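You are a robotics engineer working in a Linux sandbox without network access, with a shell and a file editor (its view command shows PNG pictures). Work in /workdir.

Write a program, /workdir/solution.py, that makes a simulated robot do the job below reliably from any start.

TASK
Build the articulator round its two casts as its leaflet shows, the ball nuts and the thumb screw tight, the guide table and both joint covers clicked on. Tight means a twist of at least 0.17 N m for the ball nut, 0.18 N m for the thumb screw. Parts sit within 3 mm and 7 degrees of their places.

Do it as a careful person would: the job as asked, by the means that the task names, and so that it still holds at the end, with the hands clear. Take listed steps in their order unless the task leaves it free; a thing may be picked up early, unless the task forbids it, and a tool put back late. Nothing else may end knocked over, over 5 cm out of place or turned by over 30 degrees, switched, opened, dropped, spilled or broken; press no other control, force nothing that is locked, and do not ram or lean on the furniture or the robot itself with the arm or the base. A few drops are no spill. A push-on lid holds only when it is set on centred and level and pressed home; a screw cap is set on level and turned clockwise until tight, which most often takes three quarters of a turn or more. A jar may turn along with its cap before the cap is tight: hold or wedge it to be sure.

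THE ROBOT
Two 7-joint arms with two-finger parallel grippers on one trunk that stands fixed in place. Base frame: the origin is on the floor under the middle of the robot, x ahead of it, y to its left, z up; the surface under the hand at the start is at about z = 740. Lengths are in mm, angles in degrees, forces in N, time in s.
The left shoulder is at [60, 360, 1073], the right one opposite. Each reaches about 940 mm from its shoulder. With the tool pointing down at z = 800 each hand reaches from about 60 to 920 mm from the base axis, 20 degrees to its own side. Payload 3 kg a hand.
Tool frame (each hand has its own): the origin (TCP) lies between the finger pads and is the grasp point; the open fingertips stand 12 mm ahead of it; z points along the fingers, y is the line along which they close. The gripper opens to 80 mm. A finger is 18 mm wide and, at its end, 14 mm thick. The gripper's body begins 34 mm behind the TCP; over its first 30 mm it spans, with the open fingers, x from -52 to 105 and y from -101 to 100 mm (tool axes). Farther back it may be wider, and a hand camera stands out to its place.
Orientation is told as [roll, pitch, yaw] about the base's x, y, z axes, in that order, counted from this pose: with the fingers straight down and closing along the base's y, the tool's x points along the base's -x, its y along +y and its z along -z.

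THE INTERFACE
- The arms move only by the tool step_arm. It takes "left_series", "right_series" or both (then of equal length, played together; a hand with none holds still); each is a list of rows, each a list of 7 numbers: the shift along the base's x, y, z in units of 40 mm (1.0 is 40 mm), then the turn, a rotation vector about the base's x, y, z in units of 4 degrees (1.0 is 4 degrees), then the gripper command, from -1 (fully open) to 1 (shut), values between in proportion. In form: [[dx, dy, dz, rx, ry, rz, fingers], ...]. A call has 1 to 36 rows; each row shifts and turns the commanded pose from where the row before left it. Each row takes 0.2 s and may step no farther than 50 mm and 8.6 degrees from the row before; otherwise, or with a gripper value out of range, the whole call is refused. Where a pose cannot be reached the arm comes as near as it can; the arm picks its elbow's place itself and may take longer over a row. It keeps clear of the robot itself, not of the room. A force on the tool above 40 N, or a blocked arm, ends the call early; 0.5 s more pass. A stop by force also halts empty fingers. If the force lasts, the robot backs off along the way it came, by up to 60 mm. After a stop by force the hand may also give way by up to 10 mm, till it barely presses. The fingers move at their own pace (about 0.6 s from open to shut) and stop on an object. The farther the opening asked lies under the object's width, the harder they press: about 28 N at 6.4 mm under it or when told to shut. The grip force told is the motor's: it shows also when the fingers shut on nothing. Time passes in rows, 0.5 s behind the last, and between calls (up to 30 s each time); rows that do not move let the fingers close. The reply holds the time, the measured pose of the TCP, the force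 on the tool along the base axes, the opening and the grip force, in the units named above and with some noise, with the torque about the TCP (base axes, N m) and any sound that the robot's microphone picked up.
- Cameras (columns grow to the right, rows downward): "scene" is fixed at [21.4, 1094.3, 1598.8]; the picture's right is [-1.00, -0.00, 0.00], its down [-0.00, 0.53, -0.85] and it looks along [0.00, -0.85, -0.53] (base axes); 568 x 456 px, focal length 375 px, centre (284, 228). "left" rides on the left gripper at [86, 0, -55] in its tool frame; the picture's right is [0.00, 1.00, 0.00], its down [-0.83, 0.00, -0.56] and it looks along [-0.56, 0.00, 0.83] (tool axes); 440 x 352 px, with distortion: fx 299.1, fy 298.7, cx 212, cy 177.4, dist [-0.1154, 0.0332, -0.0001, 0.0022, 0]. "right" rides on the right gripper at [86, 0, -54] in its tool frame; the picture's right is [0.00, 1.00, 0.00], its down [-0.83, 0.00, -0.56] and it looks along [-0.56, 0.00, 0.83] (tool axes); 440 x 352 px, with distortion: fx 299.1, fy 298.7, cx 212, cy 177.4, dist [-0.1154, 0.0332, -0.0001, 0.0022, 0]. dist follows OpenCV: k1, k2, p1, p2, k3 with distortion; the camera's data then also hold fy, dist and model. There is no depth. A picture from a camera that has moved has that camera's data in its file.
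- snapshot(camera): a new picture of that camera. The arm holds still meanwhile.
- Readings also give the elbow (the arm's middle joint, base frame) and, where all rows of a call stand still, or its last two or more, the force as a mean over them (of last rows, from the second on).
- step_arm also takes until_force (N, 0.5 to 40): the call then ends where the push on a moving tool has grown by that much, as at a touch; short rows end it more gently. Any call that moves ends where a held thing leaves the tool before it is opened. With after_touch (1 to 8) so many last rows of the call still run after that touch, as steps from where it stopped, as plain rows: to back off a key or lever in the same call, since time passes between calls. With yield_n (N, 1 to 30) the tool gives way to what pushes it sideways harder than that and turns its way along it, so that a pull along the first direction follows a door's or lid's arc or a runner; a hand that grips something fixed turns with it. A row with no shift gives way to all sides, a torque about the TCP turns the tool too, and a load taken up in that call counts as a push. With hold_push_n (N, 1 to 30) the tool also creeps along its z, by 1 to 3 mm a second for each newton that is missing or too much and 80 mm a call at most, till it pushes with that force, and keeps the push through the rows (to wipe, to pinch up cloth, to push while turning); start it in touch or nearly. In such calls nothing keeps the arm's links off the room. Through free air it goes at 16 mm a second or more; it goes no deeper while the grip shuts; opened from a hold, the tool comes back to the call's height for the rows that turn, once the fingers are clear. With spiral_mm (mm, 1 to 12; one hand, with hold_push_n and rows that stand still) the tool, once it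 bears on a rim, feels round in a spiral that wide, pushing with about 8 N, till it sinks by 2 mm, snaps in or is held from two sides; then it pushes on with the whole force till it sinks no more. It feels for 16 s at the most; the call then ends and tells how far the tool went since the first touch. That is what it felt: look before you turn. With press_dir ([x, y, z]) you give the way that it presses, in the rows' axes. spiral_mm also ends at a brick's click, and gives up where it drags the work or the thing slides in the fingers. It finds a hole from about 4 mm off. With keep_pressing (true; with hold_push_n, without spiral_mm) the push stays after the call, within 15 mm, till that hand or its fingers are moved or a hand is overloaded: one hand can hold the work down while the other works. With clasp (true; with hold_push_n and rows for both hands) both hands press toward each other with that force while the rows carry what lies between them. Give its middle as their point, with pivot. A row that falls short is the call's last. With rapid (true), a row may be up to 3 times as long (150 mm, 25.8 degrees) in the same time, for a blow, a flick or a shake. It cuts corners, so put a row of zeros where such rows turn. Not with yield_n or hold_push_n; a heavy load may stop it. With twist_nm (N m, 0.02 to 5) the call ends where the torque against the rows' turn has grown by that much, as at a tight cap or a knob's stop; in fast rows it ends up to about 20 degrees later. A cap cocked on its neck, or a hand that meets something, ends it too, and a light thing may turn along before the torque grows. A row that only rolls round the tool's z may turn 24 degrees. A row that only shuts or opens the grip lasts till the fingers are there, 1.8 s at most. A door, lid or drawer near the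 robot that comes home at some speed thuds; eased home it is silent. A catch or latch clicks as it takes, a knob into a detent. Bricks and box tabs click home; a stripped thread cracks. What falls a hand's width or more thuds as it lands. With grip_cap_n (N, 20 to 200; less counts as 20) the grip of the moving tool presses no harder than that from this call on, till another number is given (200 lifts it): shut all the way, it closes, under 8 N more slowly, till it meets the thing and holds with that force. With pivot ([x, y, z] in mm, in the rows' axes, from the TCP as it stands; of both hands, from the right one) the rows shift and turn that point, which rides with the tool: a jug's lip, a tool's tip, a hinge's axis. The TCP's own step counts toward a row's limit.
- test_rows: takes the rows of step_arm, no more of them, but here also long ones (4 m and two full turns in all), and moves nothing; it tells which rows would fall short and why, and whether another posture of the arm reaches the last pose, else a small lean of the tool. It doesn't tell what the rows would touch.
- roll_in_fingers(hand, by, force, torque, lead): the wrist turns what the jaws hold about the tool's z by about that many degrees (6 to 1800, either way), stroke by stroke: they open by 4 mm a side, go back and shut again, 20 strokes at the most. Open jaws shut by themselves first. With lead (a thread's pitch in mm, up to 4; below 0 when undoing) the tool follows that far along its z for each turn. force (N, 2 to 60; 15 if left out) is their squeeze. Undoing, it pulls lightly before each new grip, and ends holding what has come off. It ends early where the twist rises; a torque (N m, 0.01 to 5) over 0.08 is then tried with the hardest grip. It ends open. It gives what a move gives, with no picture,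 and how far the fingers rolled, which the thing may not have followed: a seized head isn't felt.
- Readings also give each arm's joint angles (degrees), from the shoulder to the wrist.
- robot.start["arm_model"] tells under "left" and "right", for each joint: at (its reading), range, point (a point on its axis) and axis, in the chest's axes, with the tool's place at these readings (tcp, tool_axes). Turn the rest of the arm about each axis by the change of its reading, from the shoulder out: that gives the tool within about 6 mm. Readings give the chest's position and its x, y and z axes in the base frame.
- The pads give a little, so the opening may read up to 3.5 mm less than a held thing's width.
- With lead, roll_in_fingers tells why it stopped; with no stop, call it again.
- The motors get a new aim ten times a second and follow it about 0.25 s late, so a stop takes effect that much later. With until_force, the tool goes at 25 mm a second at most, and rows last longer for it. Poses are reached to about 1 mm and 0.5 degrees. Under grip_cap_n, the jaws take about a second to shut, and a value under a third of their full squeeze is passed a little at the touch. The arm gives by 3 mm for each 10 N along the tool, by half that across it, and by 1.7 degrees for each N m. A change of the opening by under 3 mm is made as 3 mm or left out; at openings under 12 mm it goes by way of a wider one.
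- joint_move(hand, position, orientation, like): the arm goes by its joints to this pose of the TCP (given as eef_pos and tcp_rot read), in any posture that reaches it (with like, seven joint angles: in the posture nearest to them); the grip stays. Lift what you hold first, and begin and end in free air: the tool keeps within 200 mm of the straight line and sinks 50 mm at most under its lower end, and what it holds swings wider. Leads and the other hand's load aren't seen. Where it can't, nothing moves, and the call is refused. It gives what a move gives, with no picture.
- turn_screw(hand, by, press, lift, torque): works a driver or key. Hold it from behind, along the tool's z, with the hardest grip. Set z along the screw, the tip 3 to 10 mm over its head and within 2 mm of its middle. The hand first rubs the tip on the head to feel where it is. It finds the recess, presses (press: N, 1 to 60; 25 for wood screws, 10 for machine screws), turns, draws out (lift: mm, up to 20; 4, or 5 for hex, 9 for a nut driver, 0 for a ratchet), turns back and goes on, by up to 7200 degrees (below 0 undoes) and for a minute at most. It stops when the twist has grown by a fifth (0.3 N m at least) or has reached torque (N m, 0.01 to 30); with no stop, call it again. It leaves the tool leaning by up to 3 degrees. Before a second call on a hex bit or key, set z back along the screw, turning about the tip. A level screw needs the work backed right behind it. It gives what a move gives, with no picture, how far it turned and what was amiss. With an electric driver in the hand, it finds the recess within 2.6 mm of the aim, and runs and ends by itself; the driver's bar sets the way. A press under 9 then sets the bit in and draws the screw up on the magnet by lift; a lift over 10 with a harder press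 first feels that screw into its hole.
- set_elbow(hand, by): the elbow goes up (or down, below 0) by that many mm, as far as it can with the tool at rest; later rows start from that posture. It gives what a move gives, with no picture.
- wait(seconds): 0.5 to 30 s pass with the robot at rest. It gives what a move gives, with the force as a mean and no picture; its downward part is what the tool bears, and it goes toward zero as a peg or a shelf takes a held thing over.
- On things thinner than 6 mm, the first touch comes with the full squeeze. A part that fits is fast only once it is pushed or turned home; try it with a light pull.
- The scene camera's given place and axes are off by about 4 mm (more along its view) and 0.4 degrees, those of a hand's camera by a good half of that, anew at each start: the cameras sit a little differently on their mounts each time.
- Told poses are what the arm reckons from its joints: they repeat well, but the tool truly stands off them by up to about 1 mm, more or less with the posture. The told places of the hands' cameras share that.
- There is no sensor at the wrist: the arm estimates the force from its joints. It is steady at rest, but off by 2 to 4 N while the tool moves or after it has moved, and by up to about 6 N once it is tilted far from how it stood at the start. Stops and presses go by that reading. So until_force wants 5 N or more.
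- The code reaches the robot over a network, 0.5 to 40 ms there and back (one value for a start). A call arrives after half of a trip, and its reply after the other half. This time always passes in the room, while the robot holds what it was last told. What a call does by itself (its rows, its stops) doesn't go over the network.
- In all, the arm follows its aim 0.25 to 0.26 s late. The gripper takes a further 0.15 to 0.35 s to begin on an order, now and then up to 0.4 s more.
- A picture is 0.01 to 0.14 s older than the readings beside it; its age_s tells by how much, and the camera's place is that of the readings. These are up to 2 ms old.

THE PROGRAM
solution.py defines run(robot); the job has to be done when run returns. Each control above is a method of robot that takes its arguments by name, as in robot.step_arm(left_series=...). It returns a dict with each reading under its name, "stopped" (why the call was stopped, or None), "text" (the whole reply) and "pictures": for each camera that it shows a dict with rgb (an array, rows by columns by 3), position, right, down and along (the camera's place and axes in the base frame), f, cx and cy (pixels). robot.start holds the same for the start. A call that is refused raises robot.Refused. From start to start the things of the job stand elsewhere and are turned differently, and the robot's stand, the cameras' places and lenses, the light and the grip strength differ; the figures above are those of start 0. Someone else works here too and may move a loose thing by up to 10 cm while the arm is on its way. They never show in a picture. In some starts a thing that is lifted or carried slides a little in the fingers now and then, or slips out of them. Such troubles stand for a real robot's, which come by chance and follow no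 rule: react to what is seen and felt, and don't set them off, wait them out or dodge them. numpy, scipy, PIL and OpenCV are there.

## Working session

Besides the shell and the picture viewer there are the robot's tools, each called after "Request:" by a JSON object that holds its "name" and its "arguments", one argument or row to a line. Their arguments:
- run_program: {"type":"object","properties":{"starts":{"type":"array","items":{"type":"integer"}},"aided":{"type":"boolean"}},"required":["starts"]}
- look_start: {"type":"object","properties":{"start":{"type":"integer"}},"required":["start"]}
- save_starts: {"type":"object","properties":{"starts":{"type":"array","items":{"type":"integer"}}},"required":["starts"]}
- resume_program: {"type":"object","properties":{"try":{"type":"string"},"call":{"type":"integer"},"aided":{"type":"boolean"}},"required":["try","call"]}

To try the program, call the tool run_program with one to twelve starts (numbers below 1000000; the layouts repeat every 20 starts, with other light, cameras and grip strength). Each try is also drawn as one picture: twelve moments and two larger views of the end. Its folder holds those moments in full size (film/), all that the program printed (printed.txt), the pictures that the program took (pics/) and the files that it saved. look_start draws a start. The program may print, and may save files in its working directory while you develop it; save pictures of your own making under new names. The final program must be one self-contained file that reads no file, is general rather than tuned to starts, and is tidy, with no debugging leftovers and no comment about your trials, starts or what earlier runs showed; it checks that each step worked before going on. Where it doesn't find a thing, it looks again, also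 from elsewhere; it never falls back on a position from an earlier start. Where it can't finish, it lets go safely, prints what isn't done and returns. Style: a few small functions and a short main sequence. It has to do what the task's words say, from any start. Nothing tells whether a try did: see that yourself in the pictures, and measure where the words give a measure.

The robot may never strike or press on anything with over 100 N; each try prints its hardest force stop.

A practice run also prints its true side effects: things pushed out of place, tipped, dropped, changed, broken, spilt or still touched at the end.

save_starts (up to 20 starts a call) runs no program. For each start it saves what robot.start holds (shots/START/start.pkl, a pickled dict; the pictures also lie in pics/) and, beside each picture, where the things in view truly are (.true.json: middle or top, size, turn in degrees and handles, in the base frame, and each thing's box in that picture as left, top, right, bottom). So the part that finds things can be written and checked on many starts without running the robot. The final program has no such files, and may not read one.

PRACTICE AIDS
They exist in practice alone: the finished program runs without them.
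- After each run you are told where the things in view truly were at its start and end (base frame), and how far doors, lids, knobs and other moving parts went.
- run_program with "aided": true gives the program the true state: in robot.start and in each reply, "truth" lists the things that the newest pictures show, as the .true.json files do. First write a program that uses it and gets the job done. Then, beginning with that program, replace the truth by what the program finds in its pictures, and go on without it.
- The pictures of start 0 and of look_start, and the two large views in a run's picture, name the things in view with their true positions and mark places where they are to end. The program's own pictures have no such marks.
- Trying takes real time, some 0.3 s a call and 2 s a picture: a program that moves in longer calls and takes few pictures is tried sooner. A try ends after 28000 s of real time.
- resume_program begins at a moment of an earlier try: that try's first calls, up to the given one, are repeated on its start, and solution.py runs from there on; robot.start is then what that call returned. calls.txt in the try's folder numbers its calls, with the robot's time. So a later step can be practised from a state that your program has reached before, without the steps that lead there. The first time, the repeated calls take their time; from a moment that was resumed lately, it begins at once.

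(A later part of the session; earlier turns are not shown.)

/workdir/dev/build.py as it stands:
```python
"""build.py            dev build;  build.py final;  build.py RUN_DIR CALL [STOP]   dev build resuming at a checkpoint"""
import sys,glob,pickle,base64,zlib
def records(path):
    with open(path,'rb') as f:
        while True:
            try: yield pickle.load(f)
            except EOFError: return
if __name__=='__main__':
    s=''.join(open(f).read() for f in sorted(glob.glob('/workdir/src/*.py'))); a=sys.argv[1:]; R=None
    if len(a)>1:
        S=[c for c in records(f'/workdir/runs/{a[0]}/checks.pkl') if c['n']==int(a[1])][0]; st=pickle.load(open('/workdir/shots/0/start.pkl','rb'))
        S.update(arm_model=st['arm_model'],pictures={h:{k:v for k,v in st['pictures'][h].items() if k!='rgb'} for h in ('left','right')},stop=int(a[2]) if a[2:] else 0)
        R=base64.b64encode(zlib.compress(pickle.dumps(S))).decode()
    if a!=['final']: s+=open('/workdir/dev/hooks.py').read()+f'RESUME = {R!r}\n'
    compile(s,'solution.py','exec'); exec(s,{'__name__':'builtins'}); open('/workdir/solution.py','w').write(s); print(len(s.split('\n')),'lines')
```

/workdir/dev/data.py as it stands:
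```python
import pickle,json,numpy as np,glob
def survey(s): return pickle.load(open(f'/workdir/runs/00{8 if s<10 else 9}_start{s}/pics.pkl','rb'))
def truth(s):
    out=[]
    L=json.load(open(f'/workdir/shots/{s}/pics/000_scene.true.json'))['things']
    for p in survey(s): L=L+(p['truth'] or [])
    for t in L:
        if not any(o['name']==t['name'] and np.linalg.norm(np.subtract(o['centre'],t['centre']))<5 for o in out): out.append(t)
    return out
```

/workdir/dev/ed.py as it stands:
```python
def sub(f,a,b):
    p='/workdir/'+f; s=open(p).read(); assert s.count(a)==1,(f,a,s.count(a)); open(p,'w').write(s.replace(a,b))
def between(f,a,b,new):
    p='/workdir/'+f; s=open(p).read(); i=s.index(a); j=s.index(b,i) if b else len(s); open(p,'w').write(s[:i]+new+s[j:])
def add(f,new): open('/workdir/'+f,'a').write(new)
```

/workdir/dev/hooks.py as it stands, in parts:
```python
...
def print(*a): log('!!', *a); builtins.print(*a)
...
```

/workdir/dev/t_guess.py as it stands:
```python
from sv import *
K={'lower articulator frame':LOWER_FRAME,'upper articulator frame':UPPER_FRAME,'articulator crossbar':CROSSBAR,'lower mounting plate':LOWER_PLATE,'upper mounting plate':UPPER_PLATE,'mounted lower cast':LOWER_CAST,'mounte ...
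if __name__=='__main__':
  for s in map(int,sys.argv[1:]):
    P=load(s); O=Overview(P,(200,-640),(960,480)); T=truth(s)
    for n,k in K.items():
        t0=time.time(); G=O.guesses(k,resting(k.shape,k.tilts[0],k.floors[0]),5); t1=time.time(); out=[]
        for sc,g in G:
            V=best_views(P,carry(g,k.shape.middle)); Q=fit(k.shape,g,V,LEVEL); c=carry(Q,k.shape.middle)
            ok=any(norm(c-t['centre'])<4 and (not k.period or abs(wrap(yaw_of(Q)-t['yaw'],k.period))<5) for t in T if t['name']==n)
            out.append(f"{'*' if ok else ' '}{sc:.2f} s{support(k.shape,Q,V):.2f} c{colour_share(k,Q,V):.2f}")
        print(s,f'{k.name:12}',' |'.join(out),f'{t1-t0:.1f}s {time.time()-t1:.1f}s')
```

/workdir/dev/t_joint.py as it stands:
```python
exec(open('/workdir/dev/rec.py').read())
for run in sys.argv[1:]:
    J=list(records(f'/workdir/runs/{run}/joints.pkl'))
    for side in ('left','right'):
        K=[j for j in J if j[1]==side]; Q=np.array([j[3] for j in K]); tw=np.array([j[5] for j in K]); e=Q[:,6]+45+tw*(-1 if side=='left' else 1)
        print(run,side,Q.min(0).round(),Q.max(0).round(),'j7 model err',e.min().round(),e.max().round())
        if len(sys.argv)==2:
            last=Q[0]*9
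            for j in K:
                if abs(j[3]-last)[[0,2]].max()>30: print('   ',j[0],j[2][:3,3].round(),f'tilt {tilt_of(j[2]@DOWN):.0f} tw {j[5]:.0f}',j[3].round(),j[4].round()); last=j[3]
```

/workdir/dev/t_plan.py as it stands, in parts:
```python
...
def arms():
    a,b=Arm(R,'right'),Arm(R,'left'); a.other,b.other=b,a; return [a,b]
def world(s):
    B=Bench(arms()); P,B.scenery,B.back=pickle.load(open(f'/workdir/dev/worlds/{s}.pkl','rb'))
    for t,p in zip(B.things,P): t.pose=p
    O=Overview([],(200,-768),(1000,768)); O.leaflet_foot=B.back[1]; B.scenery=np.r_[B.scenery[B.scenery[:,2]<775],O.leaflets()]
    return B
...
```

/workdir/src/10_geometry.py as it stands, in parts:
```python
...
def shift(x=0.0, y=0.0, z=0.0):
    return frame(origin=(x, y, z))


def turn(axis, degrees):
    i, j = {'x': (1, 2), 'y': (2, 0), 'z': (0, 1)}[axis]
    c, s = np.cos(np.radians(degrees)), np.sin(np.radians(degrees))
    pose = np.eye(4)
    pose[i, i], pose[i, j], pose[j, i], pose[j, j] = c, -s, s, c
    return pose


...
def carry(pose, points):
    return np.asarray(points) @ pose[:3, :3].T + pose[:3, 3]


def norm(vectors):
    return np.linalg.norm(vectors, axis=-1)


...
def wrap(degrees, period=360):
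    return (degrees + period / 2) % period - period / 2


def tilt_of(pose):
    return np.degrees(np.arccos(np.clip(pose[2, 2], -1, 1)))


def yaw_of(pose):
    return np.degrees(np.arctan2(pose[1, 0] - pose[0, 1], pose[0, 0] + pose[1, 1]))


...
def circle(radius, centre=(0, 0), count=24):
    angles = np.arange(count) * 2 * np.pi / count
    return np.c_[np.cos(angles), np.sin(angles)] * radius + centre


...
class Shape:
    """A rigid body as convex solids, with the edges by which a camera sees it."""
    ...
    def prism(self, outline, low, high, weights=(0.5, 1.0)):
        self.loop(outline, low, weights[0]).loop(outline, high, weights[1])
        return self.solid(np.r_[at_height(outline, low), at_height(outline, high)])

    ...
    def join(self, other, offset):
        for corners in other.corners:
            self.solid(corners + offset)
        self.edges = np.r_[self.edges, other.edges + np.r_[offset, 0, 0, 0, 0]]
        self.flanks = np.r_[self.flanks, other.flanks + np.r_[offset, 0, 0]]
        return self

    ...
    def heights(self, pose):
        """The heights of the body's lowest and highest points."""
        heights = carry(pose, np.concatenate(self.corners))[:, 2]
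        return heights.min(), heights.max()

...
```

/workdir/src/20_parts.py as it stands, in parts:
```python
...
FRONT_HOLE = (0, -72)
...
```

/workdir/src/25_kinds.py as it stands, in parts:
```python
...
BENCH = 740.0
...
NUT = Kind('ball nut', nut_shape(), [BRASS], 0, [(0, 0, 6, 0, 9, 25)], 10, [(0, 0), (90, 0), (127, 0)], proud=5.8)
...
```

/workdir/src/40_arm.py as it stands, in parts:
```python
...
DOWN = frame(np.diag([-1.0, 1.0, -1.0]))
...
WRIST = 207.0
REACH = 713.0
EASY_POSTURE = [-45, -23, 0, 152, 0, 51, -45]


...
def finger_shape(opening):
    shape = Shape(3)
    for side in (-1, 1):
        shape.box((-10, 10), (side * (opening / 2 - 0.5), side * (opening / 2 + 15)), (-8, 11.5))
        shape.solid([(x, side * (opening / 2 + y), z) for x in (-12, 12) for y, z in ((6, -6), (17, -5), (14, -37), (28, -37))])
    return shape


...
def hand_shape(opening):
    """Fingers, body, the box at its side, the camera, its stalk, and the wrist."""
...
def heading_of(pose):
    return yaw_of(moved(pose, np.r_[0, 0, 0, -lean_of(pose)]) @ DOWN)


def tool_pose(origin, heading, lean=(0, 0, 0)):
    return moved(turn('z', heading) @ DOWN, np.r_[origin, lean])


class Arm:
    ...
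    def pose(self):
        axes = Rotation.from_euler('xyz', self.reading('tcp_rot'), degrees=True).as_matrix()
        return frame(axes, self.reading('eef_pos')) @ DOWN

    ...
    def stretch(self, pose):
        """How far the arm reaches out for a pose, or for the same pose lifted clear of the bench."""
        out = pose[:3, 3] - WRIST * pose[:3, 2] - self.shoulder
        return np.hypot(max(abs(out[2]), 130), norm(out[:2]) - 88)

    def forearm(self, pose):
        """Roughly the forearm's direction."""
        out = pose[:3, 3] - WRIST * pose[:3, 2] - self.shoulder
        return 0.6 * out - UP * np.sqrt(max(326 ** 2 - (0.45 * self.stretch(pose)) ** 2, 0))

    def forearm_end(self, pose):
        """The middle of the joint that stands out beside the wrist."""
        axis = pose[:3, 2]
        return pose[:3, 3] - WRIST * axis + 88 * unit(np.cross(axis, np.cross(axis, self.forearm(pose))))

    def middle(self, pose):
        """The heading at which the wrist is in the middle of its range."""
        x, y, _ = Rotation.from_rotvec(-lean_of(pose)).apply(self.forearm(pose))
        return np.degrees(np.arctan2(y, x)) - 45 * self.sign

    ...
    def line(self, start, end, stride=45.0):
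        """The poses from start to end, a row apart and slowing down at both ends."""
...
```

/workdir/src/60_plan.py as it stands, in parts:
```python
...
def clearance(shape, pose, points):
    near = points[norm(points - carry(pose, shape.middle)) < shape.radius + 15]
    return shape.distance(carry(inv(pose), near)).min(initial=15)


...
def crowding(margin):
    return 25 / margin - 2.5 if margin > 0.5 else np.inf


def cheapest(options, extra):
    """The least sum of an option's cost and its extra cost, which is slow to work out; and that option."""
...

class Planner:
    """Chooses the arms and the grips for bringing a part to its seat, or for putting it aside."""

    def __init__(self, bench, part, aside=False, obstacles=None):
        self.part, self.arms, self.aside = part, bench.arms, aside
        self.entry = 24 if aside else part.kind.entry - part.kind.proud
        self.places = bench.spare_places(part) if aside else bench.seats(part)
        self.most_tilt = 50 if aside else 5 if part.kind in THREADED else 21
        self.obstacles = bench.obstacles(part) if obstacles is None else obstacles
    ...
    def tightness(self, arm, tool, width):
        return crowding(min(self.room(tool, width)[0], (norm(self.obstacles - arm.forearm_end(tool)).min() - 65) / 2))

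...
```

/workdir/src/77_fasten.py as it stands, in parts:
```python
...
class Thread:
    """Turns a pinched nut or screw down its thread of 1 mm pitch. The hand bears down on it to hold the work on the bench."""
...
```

```bash
cd /workdir
sed -n '60,254p' src/10_geometry.py; for d in runs/03*; do grep -m1 "picked w" $d/log.txt 2>/dev/null | awk '{printf "%s ", $7}'; done
```

```text
def apart(one, other):
    """Distance in mm and angle in degrees between two poses."""
    step = step_between(one, other)
    return norm(step[:3]), np.degrees(norm(step[3:]))


def wrap(degrees, period=360):
    return (degrees + period / 2) % period - period / 2


def tilt_of(pose):
    return np.degrees(np.arccos(np.clip(pose[2, 2], -1, 1)))


def yaw_of(pose):
    return np.degrees(np.arctan2(pose[1, 0] - pose[0, 1], pose[0, 0] + pose[1, 1]))


def spun(pose, axis, degrees):
    """The pose turned about the upright through a point."""
    return shift(*axis) @ turn('z', degrees) @ inv(shift(*axis)) @ pose


def unspun(pose, like):
    """The pose of a round thing, turned about its own axis to be most like another."""
    return pose @ turn('z', yaw_of(inv(pose) @ like))


def raised(pose, height):
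    return shift(z=max(height - pose[2, 3], 0)) @ pose


def at_height(outline, z):
    return np.c_[outline, np.full(len(outline), float(z))]


def circle(radius, centre=(0, 0), count=24):
    angles = np.arange(count) * 2 * np.pi / count
    return np.c_[np.cos(angles), np.sin(angles)] * radius + centre


def mirrored(half):
    """A closed outline from its right half, which runs from front to rear."""
    half = np.array(half, float)
    return np.r_[half, half[::-1] * (-1, 1)]


def rounded_bar(half_length, front, rear, radius):
    arc = circle(radius, count=12)
    return mirrored(np.r_[arc[[9, 10, 11, 0]] + (half_length - radius, front + radius),
                          arc[:4] + (half_length - radius, rear - radius)])


def along(path, spacing):
    """Evenly spread points of a polyline, and its direction at each."""
    legs = np.diff(path, axis=0)
    ends = np.cumsum(norm(legs))
    count = max(int(ends[-1] / spacing), 2)
    runs = (np.arange(count) + 0.5) * ends[-1] / count
    leg = np.searchsorted(ends, runs)
    ways = unit(legs[leg])
    return path[leg + 1] - ways * (ends[leg] - runs)[:, None], ways


class Shape:
    """A rigid body as convex solids, with the edges by which a camera sees it."""

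    def __init__(self, spacing=1.5):
        self.spacing = spacing
        self.solids, self.corners, self.balls = [], [], []
        self.edges = np.zeros((0, 7))   # point, direction, weight
        self.flanks = np.zeros((0, 5))  # point on a cylinder's axis, radius, weight

    def solid(self, corners):
        self.corners.append(np.array(corners, float))
        self.solids.append(np.unique(ConvexHull(corners).equations.round(5), axis=0))
        return self

    def box(self, xs, ys, zs):
        return self.solid(list(itertools.product(xs, ys, zs)))

    def edge(self, path, weight=1.0):
        if weight:
            points, ways = along(np.array(path, float), self.spacing)
            self.edges = np.r_[self.edges, np.c_[points, ways, np.full(len(ways), weight)]]
        return self

    def loop(self, outline, z, weight=1.0):
        return self.edge(at_height(np.r_[outline, outline[:1]], z), weight)

    def prism(self, outline, low, high, weights=(0.5, 1.0)):
        self.loop(outline, low, weights[0]).loop(outline, high, weights[1])
        return self.solid(np.r_[at_height(outline, low), at_height(outline, high)])

    def ring(self, radius, z, centre=(0, 0), weight=1.0):
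        return self.loop(circle(radius, centre, 120), z, weight)

    def cylinder(self, radius, low, high, centre=(0, 0), weights=(1.0, 1.0, 1.0), tip=None):
        """A cylinder or cone; the weights are those of its lower rim, flanks and upper rim."""
        tip = tip or radius
        self.ring(radius, low, centre, weights[0]).ring(tip, high, centre, weights[2])
        if weights[1]:
            axis, _ = along(np.array([(*centre, low), (*centre, high)], float), self.spacing)
            radii = np.interp(axis[:, 2], (low, high), (radius, tip))
            self.flanks = np.r_[self.flanks, np.c_[axis, radii, np.full(len(axis), weights[1])]]
        return self.solid(np.r_[at_height(circle(radius, centre), low), at_height(circle(tip, centre), high)])

    def ball(self, radius, z):
        self.balls.append((radius, z))
        ways = np.array([w for w in itertools.product((-1, 0, 1), repeat=3) if any(w)], float)
        return self.solid(unit(ways) * radius + (0, 0, z))

    def join(self, other, offset):
        for corners in other.corners:
            self.solid(corners + offset)
        self.edges = np.r_[self.edges, other.edges + np.r_[offset, 0, 0, 0, 0]]
        self.flanks = np.r_[self.flanks, other.flanks + np.r_[offset, 0, 0]]
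        return self

    def welded(self):
        """Drops the edges along which two of the solids join flush."""
        points, ways = self.edges[:, :3], self.edges[:, 3:6]
        outside = points + np.cross(ways, UP) * 0.7
        seam = (self.distance(outside) < 0.05) & (self.edges[:, 6] <= 1)
        self.edges = self.edges[~seam]
        return self

    @cached_property
    def bounds(self):
        corners = np.concatenate(self.corners)
        return np.array([corners.min(0), corners.max(0)])

    @cached_property
    def middle(self):
        return self.bounds.mean(0)

    @cached_property
    def radius(self):
        return norm(np.concatenate(self.corners) - self.middle).max()

    @cached_property
    def core(self):
        """Points spread evenly through the body."""
        points = np.random.default_rng(0).uniform(*self.bounds, (8000, 3))
        return points[self.distance(points) < -1][:400]

    @cached_property
    def skin(self):
        """Points a few millimetres apart all over the body's surface."""
        step, points = 2.5 * self.spacing, list(self.corners)
        for corners in self.corners:
            for triangle in corners[ConvexHull(corners).simplices]:
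                count = int(norm(triangle - np.roll(triangle, 1, 0)).max() / step) + 1
                i, j = np.triu_indices(count + 1)
                points.append(np.c_[i, j - i, count - j] @ triangle / count)
        points = np.concatenate(points)
        return points[np.unique(points // step, axis=0, return_index=True)[1]]

    def heights(self, pose):
        """The heights of the body's lowest and highest points."""
        heights = carry(pose, np.concatenate(self.corners))[:, 2]
        return heights.min(), heights.max()

    def distance(self, points):
        """A lower bound of the points' distances from the body; negative inside."""
        return np.min([(points @ planes[:, :3].T + planes[:, 3]).max(1) for planes in self.solids], axis=0)

    def hides(self, points, eye):
        hidden = np.zeros(len(points), bool)
        for planes in self.solids:
            start = points @ planes[:, :3].T + planes[:, 3] + 0.25
            rate = (eye - points) @ planes[:, :3].T + 1e-9
            cross = -start / rate
            enter = np.where(rate < 0, cross, 0).max(1).clip(0)
            hidden |= enter < np.where(rate > 0, cross, 1).min(1)
        return hidden

    def contour(self, eye):
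        """The edges and silhouette lines that show from a viewpoint."""
        view = eye[:2] - self.flanks[:, :2]
        spread = np.arccos(np.minimum(self.flanks[:, 3] / np.maximum(norm(view), 1e-6), 1))
        steep = norm(view) / np.maximum(norm(eye - self.flanks[:, :3]), 1e-6)
        lines = [self.edges]
        for side in (-1, 1):
            angle = np.arctan2(view[:, 1], view[:, 0]) + side * spread
            points = self.flanks[:, :3] + at_height(np.c_[np.cos(angle), np.sin(angle)], 0) * self.flanks[:, 3:4]
            lines.append(np.c_[points, np.tile(UP * side, (len(points), 1)), self.flanks[:, 4] * steep])
        for radius, z in self.balls:
            sight = unit(eye - (0, 0, z))
            across = unit(np.cross(sight, (0.6, 0.8, 0.01)))
            spokes = circle(1) @ np.array([across, np.cross(sight, across)])
            lines.append(np.c_[spokes * radius + (0, 0, z), np.cross(sight, spokes), np.full(len(spokes), 0.5)])
        lines = np.concatenate(lines)
        return lines, ~self.hides(lines[:, :3], eye)
28.2 31.7 33.2 25.7 27.9 31.7 29.0 42.7 22.7 27.9 41.6 43.6 37.8 32.0 31.6 
```

```bash
cd /workdir && cat > /tmp/e.py <<'EOF'
exec(open('/workdir/dev/ed.py').read())
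sub('src/40_arm.py','''    def middle(self, pose):''','''    def limb(self, pose):
        """Points along the middle of the wrist and the forearm."""
        wrist = pose[:3, 3] - WRIST * pose[:3, 2]
        return np.r_[[wrist], np.linspace(self.forearm_end(pose), wrist - self.forearm(pose), 10)]

    def middle(self, pose):''')
sub('src/40_arm.py','REACH = 713.0\n','REACH = 713.0\nLIMB_RADIUS = 65.0\n')
sub('src/60_plan.py','arm.forearm_end(tool)).min() - 65) / 2','arm.forearm_end(tool)).min() - LIMB_RADIUS) / 2')
sub('src/60_plan.py','''class Planner:''','''def steadying(bench, arm):
    """The cost and the way for a parked arm to bring its shut fingers over the guide table, clear of the other, rolling hand."""
    swept = Shape(3).prism(circle(120), -135, -30).prism(circle(55), -270, 0)
    obstacles = np.r_[bench.obstacles(), carry(arm.other.aim, swept.skin)]
    things, other_arm = cKDTree(obstacles), cKDTree(arm.other.limb(arm.other.aim))
    spot = shift(*carry(bench.base.pose, np.r_[FRONT_HOLE, 47]))

    def extra(way):
        poses = arm.line(arm.rest, way[0]) + arm.line(*way)
        limbs = np.concatenate([arm.limb(pose) for pose in poses])
        gap = min(things.query(limbs)[0].min(), other_arm.query(limbs)[0].min() - LIMB_RADIUS) - LIMB_RADIUS
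        if gap < 15 or hand_shape(0).heights(way[1])[0] < BENCH + 35:
            return np.inf
        return 200 / gap + crowding(min(clearance(hand_shape(0), pose, obstacles) for pose in poses) - 7)
    ends = [spot @ turn('z', heading) @ DOWN @ turn('y', lean) @ shift(z=-12)
            for heading in range(0, 360, 15) for lean in (-60, -45, -30, 30, 45, 60)]
    ways = [(end @ shift(z=-130), end) for end in ends]
    return cheapest([(sum(map(arm.strain, way)) + 0.03 * tilt_of(way[0] @ DOWN), way) for way in ways], extra)


class Planner:''')
EOF
python3 /tmp/e.py; cat dev/sv.py; cat dev/t_plan.py; ls dev/worlds
```

```text
"""Loads the sources and the recorded surveys."""
import sys,glob,pickle,time;sys.path.insert(0,'/workdir/dev')
for _f in sorted(glob.glob('/workdir/src/*.py')): exec(compile(open(_f).read(),_f,'exec'))
import data
from sheet import sheet
np.set_printoptions(suppress=True,linewidth=200,precision=2)
NEW=[40,41,43,44,45,47,50,52,53,54,58,59]
def load(s):
    if s<20:
        C=pickle.load(open('/workdir/dev/calall.pkl','rb')); P=[p for p in data.survey(s) if p['tag']=='survey']
        L=[dict(data=p,tool=frame(p['pose'][1],p['pose'][0]),mount=C[s,p['hand']][1],tag='survey '+p['hand']) for p in P]
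    else: L=pickle.load(open(f'/workdir/runs/029_start{s}/log.pkl','rb'))
    out=[]
    for h in ('left','right'):
        M=[l for l in L if l['tag']=='survey '+h]; a=Arm.__new__(Arm); a.mount=M[0]['mount']
        Q=[Picture(l['data'],l['tool'],a.mount,finger_shape(80)) for l in M]; a.calibrate(Q); out+=Q
    return out
def truth(s): return data.truth(s%20)
def fmt(P): return f'{P[:3,3].round(1)} yaw {yaw_of(P):.0f} tilt {tilt_of(P):.0f}'
def bgr(p): return np.clip(p.rgb[...,::-1]*140,0,255).astype(np.uint8)
DY={'lower articulator frame':7.5,'upper articulator frame':6.5}
def tpose(t): return shift(t['centre'][0],t['centre'][1],t['foot_top_z'][0])@turn('z',t['yaw'])@shift(0,DY.get(t['name'],0),0)
from t_guess import *
class R: start=pickle.load(open('/workdir/shots/0/start.pkl','rb'))
def arms():
    a,b=Arm(R,'right'),Arm(R,'left'); a.other,b.other=b,a; return [a,b]
def world(s):
    B=Bench(arms()); P,B.scenery,B.back=pickle.load(open(f'/workdir/dev/worlds/{s}.pkl','rb'))
    for t,p in zip(B.things,P): t.pose=p
    O=Overview([],(200,-768),(1000,768)); O.leaflet_foot=B.back[1]; B.scenery=np.r_[B.scenery[B.scenery[:,2]<775],O.leaflets()]
    return B
def go(B,part,aside):
    t0=time.time(); pl=Planner(B,part,aside); c,r=pl.taking()
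    if not r: out.append(f'{part.kind.name}:NONE'); return False
    a,g=r; m=pl.room(part.pose@g.tool,g.width)[0]; s=f'{a.side[0]}'+(f' lean{g.lean}' if g.lean else '')+(f' m{m:.1f}' if m<4 else '')
    if pl.turns_over(g): c,o=pl.passing(g,a.other,a); s+=f' >c{c:.0f}'; a,g=a.other,o
    c,p=pl.placing(a,g); B.arms=[a,a.other]; part.pose=p
    if len(s)>1 or aside: out.append(f'{part.kind.name}:'+s+(f' ->{p[:2,3]}' if aside else ''))
    return True
if __name__=='__main__':
  for s in map(int,sys.argv[1:]):
    B=world(s); out=[]; t0=time.time()
    for part in B.parts:
        if boxed_in(B,part): out.append('BOXED'); go(B,part,True)
    for part in B.parts:
        for o in in_the_way(B,part): out.append('WAY'); go(B,o,True)
        if not go(B,part,False): go(B,part,True); go(B,part,False)
        part.built=True
    print(s,f'{time.time()-t0:.0f}s',' | '.join(out),flush=True)
11.pkl
15.pkl
16.pkl
17.pkl
2.pkl
40.pkl
41.pkl
43.pkl
44.pkl
45.pkl
47.pkl
50.pkl
52.pkl
53.pkl
54.pkl
58.pkl
59.pkl
6.pkl
8.pkl
9.pkl
```

```bash
cd /workdir; cat > dev/t_steady.py <<'EOF'
from t_plan import *
import t_plan
for s in map(int,sys.argv[1:]):
    B=world(s); res=[]; t0=time.time()
    for part in B.parts[:11]:
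        part.pose=B.base.pose@part.seat
        if part.kind is NUT:
            for a in B.arms:
                a.aim=tool_pose(part.pose[:3,3]+(0,0,15),0)
                if a.stretch(a.aim)>REACH: res.append('--'); continue
                c,w=steadying(B,a.other)
                if not w: res.append(f'{a.side[0]}:NONE'); continue
                l=a.other.limb(w[1]); d=cKDTree(a.limb(a.aim)).query(l)[0].min()
                res.append(f'{a.side[0]}:c{c:.0f} t{tilt_of(w[1]@DOWN):.0f} az{np.degrees(np.arctan2(-w[1][1,2],-w[1][0,2])):.0f} cam{"U" if w[1][2,0]>0 else "D"} d{d:.0f}')
        part.built=True
    print(s,B.base.pose[:2,3].round(),round(yaw_of(B.base.pose)),f'{time.time()-t0:.0f}s',' | '.join(res),flush=True)
EOF
cd dev; OMP_NUM_THREADS=1 timeout 550 python3 t_steady.py 40 41 2 43 44 45 6 47 8 9 50 11 52 53 54 15 16 17 58 59
cat > /tmp/a.py <<'EOF'
import sys; sys.path.insert(0,'/workdir/dev')
from t_plan import *
from build import records
A={a.side:a for a in arms()}
for r in (120,121,122,123,125,127,133,24):
    E=np.array([A[j[1]].limb(j[2])[-1]-j[4] for j in records(f'/workdir/runs/034_start{r}/joints.pkl') if j[2][2,3]<900])
    print(r,E.mean(0).round(),np.percentile(norm(E),[50,90,100]).round())
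EOF
OMP_NUM_THREADS=1 python3 /tmp/a.py;  OMP_NUM_THREADS=1 python3 t_joint.py $(cd ../runs; ls -d 034*)
```

```text
120 [-26.   3.  -5.] [ 64. 132. 187.]
121 [-42. -12.   8.] [101. 199. 217.]
122 [-14. -16.  -7.] [ 71. 126. 304.]
123 [-32. -28.  -5.] [ 76. 135. 166.]
125 [-14.  13. -10.] [ 33.  76. 155.]
127 [ -3. -44.  -8.] [ 70. 151. 185.]
133 [-35.   7.   6.] [ 87. 133. 145.]
24 [-26. -24.  -3.] [ 68. 165. 234.]
034_start120 left [ -60.  -29.  -26.   69.  -54.   21. -161.] [ 34.  67.  57. 152. 112.  82.  88.] j7 model err -20.0 39.0
034_start120 right [ -32.  -31.  -43.   76.  -42.   13. -176.] [ 38.  59.  45. 152. 108.  82.  58.] j7 model err -12.0 27.0
034_start121 left [ -54.  -26.  -28.   60.  -76.    9. -154.] [ 21.  76.  66. 160. 101.  85.  91.] j7 model err -13.0 51.0
034_start121 right [ -43.  -68.  -95.   74.  -70.  -16. -182.] [117.  66.  65. 164.  12.  78.  85.] j7 model err -33.0 63.0
034_start122 left [-101.  -53.  -25.   66.  -62.    1. -157.] [ 35.  58. 130. 162. 112.  83.  82.] j7 model err -27.0 47.0
034_start122 right [-101.  -57.  -34.   79.  -46.    4. -180.] [ 45.  59. 124. 171. 108.  82.  66.] j7 model err -63.0 30.0
034_start123 left [-154.  -27.  -33.   68.  -56.    9. -158.] [ 28.  69. 114. 155. 111.  83.  85.] j7 model err -12.0 42.0
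034_start123 right [ -33.  -27.  -32.   81.  -43.    4. -179.] [ 34.  56.  60. 165. 108.  81.  90.] j7 model err -10.0 26.0
034_start125 left [ -45.  -24.   -5.   50.  -44.   32. -158.] [ 22.  75.  50. 152. 108.  82.  77.] j7 model err -12.0 23.0
034_start125 right [ -34.  -38.  -53.   52.  -58.   12. -177.] [ 41.  72.  52. 152. 112.  82.  94.] j7 model err -8.0 40.0
034_start127 left [-150.  -24.   -5.   68.  -84.    9. -157.] [ 21.  68. 113. 167. 108.  83.  86.] j7 model err -12.0 59.0
034_start127 right [ -44.  -62.  -66.   78.  -56.    9. -195.] [ 81.  60.  70. 165. 112.  81.  78.] j7 model err -41.0 43.0
034_start133 left [-154.  -25.  -21.   42.  -62.   25. -157.] [ 32.  82. 114. 152. 112.  84.  77.] j7 model err -11.0 42.0
034_start133 right [ -40.  -29.  -37.   46.  -62.   18. -182.] [ 42.  80.  50. 152. 108.  81.  73.] j7 model err -8.0 32.0
034_start24 left [-153.  -25.  -23.   61.  -80.    7. -157.] [ 37.  76. 114. 169. 108.  82.  86.] j7 model err -8.0 61.0
034_start24 right [ -30.  -46.  -60.   82.  -43.   10. -177.] [ 55.  55.  44. 152. 113.  83.  69.] j7 model err -12.0 34.0Traceback (most recent call last):
  File "/workdir/dev/t_steady.py", line 4, in <module>
    B=world(s); res=[]; t0=time.time()
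  File "/workdir/dev/t_plan.py", line 8, in world
    O=Overview([],(200,-768),(1000,768)); O.leaflet_foot=B.back[1]; B.scenery=np.r_[B.scenery[B.scenery[:,2]<775],O.leaflets()]
                                                                                                                  ~~~~~~~~~~^^
  File "/workdir/src/35_search.py", line 168, in leaflets
    foot, there = at_height(np.c_[self.leaflet_foot, self.grid[0, :, 1]], BENCH), np.isfinite(self.leaflet_foot)
                            ~~~~~^^^^^^^^^^^^^^^^^^^^^^^^^^^^^^^^^^^^^^^
    res = self.concatenate(tuple(objs), axis=axis)
ValueError: all the input array dimensions except for the concatenation axis must match exactly, but along dimension 0, the array at index 0 has size 640 and the array at index 1 has size 768
```

```bash
cd /workdir/dev; sed -i 's/^    O=Overview(\[\],(200,-768).*$//' t_plan.py; OMP_NUM_THREADS=1 timeout 550 python3 t_steady.py 40 41 2 43 44 45 6 47 8 9 50 11 52 53 54 15 16 17 58 59
```

```text
40 [ 588. -137.] -94 6s r:NONE | l:c8 t30 az-165 camD d225 | r:c7 t30 az150 camD d213 | --
41 [567.  22.] 88 3s r:c19 t30 az30 camD d185 | l:NONE | r:NONE | l:c14 t30 az-30 camD d200
2 [586. -77.] -91 7s r:NONE | l:c8 t30 az-150 camD d232 | r:c7 t30 az150 camD d218 | l:NONE
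43 [579. -76.] -87 7s r:NONE | l:c7 t30 az-150 camD d237 | r:c8 t30 az165 camD d204 | l:c28 t30 az-180 camD d167
44 [587. -53.] -94 7s r:NONE | l:c8 t30 az-165 camD d217 | r:c7 t30 az150 camD d223 | l:NONE
45 [695. -76.] -89 3s r:NONE | -- | r:c8 t30 az150 camD d205 | --
6 [ 580. -103.] -92 7s r:NONE | l:c8 t30 az-165 camD d226 | r:c8 t30 az150 camD d216 | l:c52 t30 az-180 camD d159
47 [588. -40.] -88 7s r:NONE | l:c7 t30 az-150 camD d232 | r:c8 t30 az165 camD d208 | l:NONE
8 [584.  10.] -90 6s r:NONE | l:c8 t30 az-150 camD d225 | r:c8 t30 az150 camD d227 | l:NONE
9 [ 586. -203.] -82 5s r:NONE | l:c6 t30 az-150 camD d246 | r:c9 t30 az165 camD d186 | --
50 [609. -69.] -87 7s r:NONE | l:c7 t30 az-150 camD d234 | r:c8 t30 az165 camD d202 | l:c48 t30 az-180 camD d157
11 [582. -92.] -83 7s r:NONE | l:c6 t30 az-150 camD d241 | r:c7 t30 az165 camD d199 | l:c16 t30 az-180 camD d170
52 [ 578. -177.] -94 5s r:NONE | l:c8 t30 az-165 camD d231 | r:c7 t30 az150 camD d208 | --
53 [679.   5.] -85 3s -- | l:c7 t30 az-150 camD d223 | r:c7 t30 az165 camD d198 | --
54 [675. -34.] -90 4s r:NONE | l:c7 t30 az-150 camD d222 | r:c8 t30 az150 camD d213 | --
15 [ 651. -119.] -89 5s r:NONE | l:c7 t30 az-150 camD d235 | r:c8 t30 az150 camD d204 | --
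16 [ 615. -165.] -89 5s r:NONE | l:c7 t30 az-150 camD d241 | r:c8 t30 az150 camD d202 | --
17 [ 635. -140.] -72 4s r:NONE | l:c7 t30 az-135 camD d261 | r:c14 t30 az165 camD d175 | --
58 [ 621. -160.] 94 2s r:NONE | l:NONE | r:NONE | l:NONE
59 [ 684. -120.] -88 3s r:NONE | -- | r:c8 t30 az150 camD d200 | --
```

```bash
cd /workdir/dev; cat > /tmp/a.py <<'EOF'
import sys; sys.path.insert(0,'/workdir/dev')
from t_plan import *
for s,idx,side in ((2,9,'right'),(58,9,'right'),(58,10,'left')):
    B=world(s)
    for part in B.parts[:idx+1]: part.pose=B.base.pose@part.seat
    a=[a for a in B.arms if a.side==side][0]; a.aim=tool_pose(part.pose[:3,3]+(0,0,15),0); arm=a.other
    swept = Shape(3).prism(circle(120), -135, -30).prism(circle(55), -270, 0)
    obstacles = np.r_[B.obstacles(), carry(arm.other.aim, swept.skin)]
    things, other_arm = cKDTree(obstacles), cKDTree(arm.other.limb(arm.other.aim))
    spot = shift(*carry(B.base.pose, np.r_[FRONT_HOLE, 47])); print(s,side,part.pose[:2,3],spot[:2,3])
    for lean in (-75,-60,-45,-30,30,45,60,75):
        row=[]
        for heading in range(0,360,15):
            e=spot @ turn('z', heading) @ DOWN @ turn('y', lean) @ shift(z=-12); way=(e@shift(z=-130),e)
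            poses = arm.line(arm.rest, way[0]) + arm.line(*way); limbs = np.concatenate([arm.limb(p) for p in poses])
            c=min(clearance(hand_shape(0), pose, obstacles) for pose in poses)
            if c>0: row.append(f'az{np.degrees(np.arctan2(-e[1,2],-e[0,2])):.0f} s{arm.stretch(way[0]):.0f}/{wrap(heading_of(e)-arm.middle(e)):.0f} g{things.query(limbs)[0].min()-65:.0f}/{other_arm.query(limbs)[0].min()-130:.0f} h{hand_shape(0).heights(e)[0]-740:.0f} c{c:.0f}')
        print('  ',lean,' | '.join(row))
EOF
OMP_NUM_THREADS=1 timeout 550 python3 /tmp/a.py
```

```text
2 right [646.83 -22.92] [513.81 -75.41]
   -75 az-180 s412/-173 g70/145 h-42 c4 | az-165 s491/-179 g86/139 h-42 c9 | az-150 s572/178 g108/125 h-42 c9 | az-135 s650/176 g132/100 h-42 c9 | az-120 s720/176 g109/54 h-42 c9 | az-105 s782/176 g53/9 h-42 c3 | az135 s283/-134 g48/130 h-42 c9 | az150 s298/-150 g68/134 h-42 c2
   -60 az-180 s395/177 g95/106 h-11 c3 | az-165 s469/173 g108/102 h-11 c9 | az-150 s545/173 g126/90 h-11 c9 | az-135 s618/174 g135/54 h-11 c9 | az-120 s685/177 g128/13 h-11 c9 | az120 s292/-107 g65/83 h-11 c4 | az135 s272/-133 g59/70 h-11 c9
   -45 az-180 s415/157 g82/82 h19 c7 | az-165 s474/160 g93/58 h19 c10 | az-150 s536/164 g99/31 h19 c10 | az-135 s597/169 g98/-1 h19 c10 | az-120 s653/175 g91/-33 h19 c10 | az150 s332/165 g32/62 h19 c5
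   -30 az-180 s449/129 g64/3 h42 c7 | az-165 s489/141 g68/-22 h42 c12 | az-150 s532/151 g68/-41 h42 c11 | az-135 s576/161 g63/-56 h42 c6 | az-120 s618/170 g55/-80 h42 c0 | az165 s416/112 g56/26 h42 c5
   30 
   45 
   60 az120 s292/73 g65/83 h29 c4 | az135 s272/47 g59/70 h29 c9 | az150 s286/21 g66/80 h29 c9 | az165 s331/4 g88/98 h29 c9 | az180 s395/-3 g95/106 h29 c9 | az-165 s469/-7 g108/102 h29 c9 | az-150 s545/-7 g126/90 h29 c9 | az-135 s618/-6 g135/54 h29 c9 | az-120 s685/-3 g128/13 h29 c9
   75 az105 s354/75 g16/132 h10 c8 | az120 s303/63 g14/130 h10 c9 | az135 s283/46 g48/130 h10 c6 | az150 s298/30 g68/134 h10 c1 | az180 s412/7 g70/145 h10 c5 | az-165 s491/1 g86/139 h10 c9 | az-150 s572/-2 g108/125 h10 c9 | az-135 s650/-4 g132/100 h10 c9 | az-120 s720/-4 g109/54 h10 c9
58 right [ 565.3  -219.52] [ 692.9  -154.97]
   -75 az75 s685/-68 g18/216 h-42 c8 | az90 s602/-75 g39/188 h-42 c7
   -60 az75 s670/-61 g61/176 h-11 c8 | az90 s594/-63 g61/150 h-11 c3
   -45 az75 s674/-51 g60/136 h19 c10
   -30 az45 s775/-60 g45/109 h42 c1 | az60 s731/-47 g42/109 h42 c2
   30 
   45 
   60 az60 s747/122 g33/199 h29 c7 | az75 s670/119 g61/176 h29 c9 | az90 s594/117 g61/150 h29 c3
   75 az75 s685/112 g18/216 h10 c7 | az90 s602/105 g39/188 h10 c7
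58 left [ 557.21 -109.82] [ 692.9  -154.97]
   -75 
   -60 
   -45 az-75 s623/76 g14/67 h19 c4 | az-60 s681/81 g24/67 h19 c8 | az-45 s732/88 g23/59 h19 c10
   -30 az-60 s647/77 g-5/30 h42 c3 | az-45 s685/87 g-0/26 h42 c7 | az-30 s717/97 g1/15 h42 c10 | az-15 s741/108 g-1/0 h42 c12 | az-0 s756/120 g-7/-18 h42 c9 | az15 s763/133 g-28/-39 h42 c6
   30 
   45 
   60 az-75 s642/-100 g1/102 h29 c9 | az-60 s710/-97 g14/98 h29 c5
   75 
```

```bash
cd /workdir && cat > /tmp/e.py <<'EOF'
exec(open('/workdir/dev/ed.py').read())
between('src/60_plan.py','def steadying(','class Planner:','''def steadying(bench, arm):
    """The cost and the way for a parked arm to set its shut fingers on the guide table, clear of the other, rolling hand."""
    spot, hand = carry(bench.base.pose, np.r_[FRONT_HOLE, 27]), hand_shape(0)
    swept = Shape(3).prism(circle(120), -135, -30).prism(circle(55), -270, 0)
    obstacles = np.r_[bench.obstacles(), carry(arm.other.aim, swept.skin)]
    obstacles = obstacles[(norm(obstacles - spot) > 45) | (obstacles[:, 2] > spot[2] + 3)]
    things, other_arm = cKDTree(obstacles), cKDTree(arm.other.limb(arm.other.aim))

    def extra(way):
        poses = arm.line(arm.rest, way[0]) + arm.line(*way)
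        limbs = np.concatenate([arm.limb(pose) for pose in poses])
        gap = min(things.query(limbs)[0].min(), other_arm.query(limbs)[0].min() - LIMB_RADIUS) - LIMB_RADIUS
        if gap < 10 or hand.heights(way[1])[0] < BENCH + 10:
            return np.inf
        return 200 / gap + crowding(min(clearance(hand, pose, obstacles) for pose in poses) - 5)
    ways = []
    for heading, lean in itertools.product(range(0, 360, 15), (-40, -30, 45, 60)):
        end = shift(*spot) @ turn('z', heading) @ DOWN @ turn('y', lean) @ shift(-9 * np.sign(lean), 0, -12)
        ways.append((shift(z=10) @ end @ shift(z=-130), end))
    return cheapest([(sum(map(arm.strain, way)), way) for way in ways], extra)


''')
EOF
python3 /tmp/e.py; cd dev; python3 - <<'EOF'
exec(open('/workdir/dev/sv.py').read())
for lean in (-40,60):
    for sg in (1,-1): print(lean,sg,finger_shape(0).heights(DOWN@turn('y',lean)@shift(sg*9*np.sign(lean),0,-12)))
EOF
```

```text
-40 1 (np.float64(-0.2597653881270485), np.float64(51.03471751624725))
-40 -1 (np.float64(-11.829942362484756), np.float64(39.46454054188954))
60 1 (np.float64(-0.6160254037844393), np.float64(42.68653347947321))
60 -1 (np.float64(-16.204482671904334), np.float64(27.098076211353323))
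```

```bash
cd /workdir && sed -i 's/shift(-9 \* np.sign(lean), 0, -12)/shift(9 * np.sign(lean), 0, -12)/' src/60_plan.py; cd dev; OMP_NUM_THREADS=1 timeout 550 python3 t_steady.py 40 41 2 43 44 45 6 47 8 9 50 11 52 53 54 15 16 17 58 59
```

```text
40 [ 588. -137.] -94 6s r:c2 t60 az-165 camU d245 | l:c2 t60 az-165 camU d268 | r:c3 t40 az120 camD d259 | --
41 [567.  22.] 88 3s r:c18 t60 az75 camU d260 | l:NONE | r:NONE | l:c7 t40 az-60 camD d230
2 [586. -77.] -91 7s r:c2 t60 az-165 camU d237 | l:c2 t60 az-165 camU d273 | r:c3 t40 az135 camD d260 | l:c5 t60 az180 camU d223
43 [579. -76.] -87 7s r:c5 t60 az-135 camU d206 | l:c4 t40 az-120 camD d251 | r:c3 t60 az150 camU d265 | l:c3 t60 az150 camU d209
44 [587. -53.] -94 7s r:c2 t60 az-165 camU d238 | l:c2 t60 az-165 camU d271 | r:c2 t60 az165 camU d281 | l:c3 t60 az165 camU d217
45 [695. -76.] -89 3s r:c3 t60 az180 camU d218 | -- | r:c2 t60 az165 camU d276 | --
6 [ 580. -103.] -92 7s r:c2 t60 az-165 camU d241 | l:c2 t60 az-165 camU d272 | r:c2 t60 az165 camU d283 | l:c2 t60 az165 camU d213
47 [588. -40.] -88 7s r:c2 t60 az-165 camU d229 | l:c2 t60 az-165 camU d276 | r:c2 t60 az165 camU d277 | l:c2 t60 az165 camU d226
8 [584.  10.] -90 6s r:c2 t60 az-165 camU d228 | l:c2 t60 az-165 camU d277 | r:c2 t60 az165 camU d276 | l:c2 t60 az165 camU d229
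9 [ 586. -203.] -82 5s r:c2 t60 az-165 camU d244 | l:c2 t60 az-150 camU d281 | r:c2 t60 az165 camU d281 | --
50 [609. -69.] -87 7s r:c2 t60 az-165 camU d229 | l:c2 t60 az-165 camU d274 | r:c2 t60 az165 camU d277 | l:c2 t60 az165 camU d218
11 [582. -92.] -83 7s r:c2 t60 az-150 camU d222 | l:c3 t60 az-150 camU d274 | r:c2 t60 az165 camU d276 | l:c2 t60 az165 camU d226
52 [ 578. -177.] -94 6s r:c2 t60 az-165 camU d250 | l:c2 t60 az-165 camU d269 | r:c3 t40 az120 camD d254 | --
53 [679.   5.] -85 4s -- | l:c3 t60 az-165 camU d275 | r:c2 t60 az165 camU d265 | --
54 [675. -34.] -90 5s r:c6 t40 az165 camD d185 | l:c3 t40 az-135 camD d259 | r:c2 t60 az165 camU d273 | --
15 [ 651. -119.] -89 5s r:c3 t60 az-165 camU d230 | l:c3 t60 az-165 camU d265 | r:c2 t60 az165 camU d280 | --
16 [ 615. -165.] -89 5s r:c3 t60 az180 camU d242 | l:c3 t60 az180 camU d268 | r:c2 t60 az165 camU d284 | --
17 [ 635. -140.] -72 5s r:c4 t60 az-150 camU d216 | l:c3 t40 az-135 camD d248 | r:c2 t60 az180 camU d267 | --
58 [ 621. -160.] 94 2s r:c19 t60 az75 camU d308 | l:NONE | r:NONE | l:NONE
59 [ 684. -120.] -88 3s r:c3 t60 az-165 camU d221 | -- | r:c2 t60 az165 camU d280 | --
```

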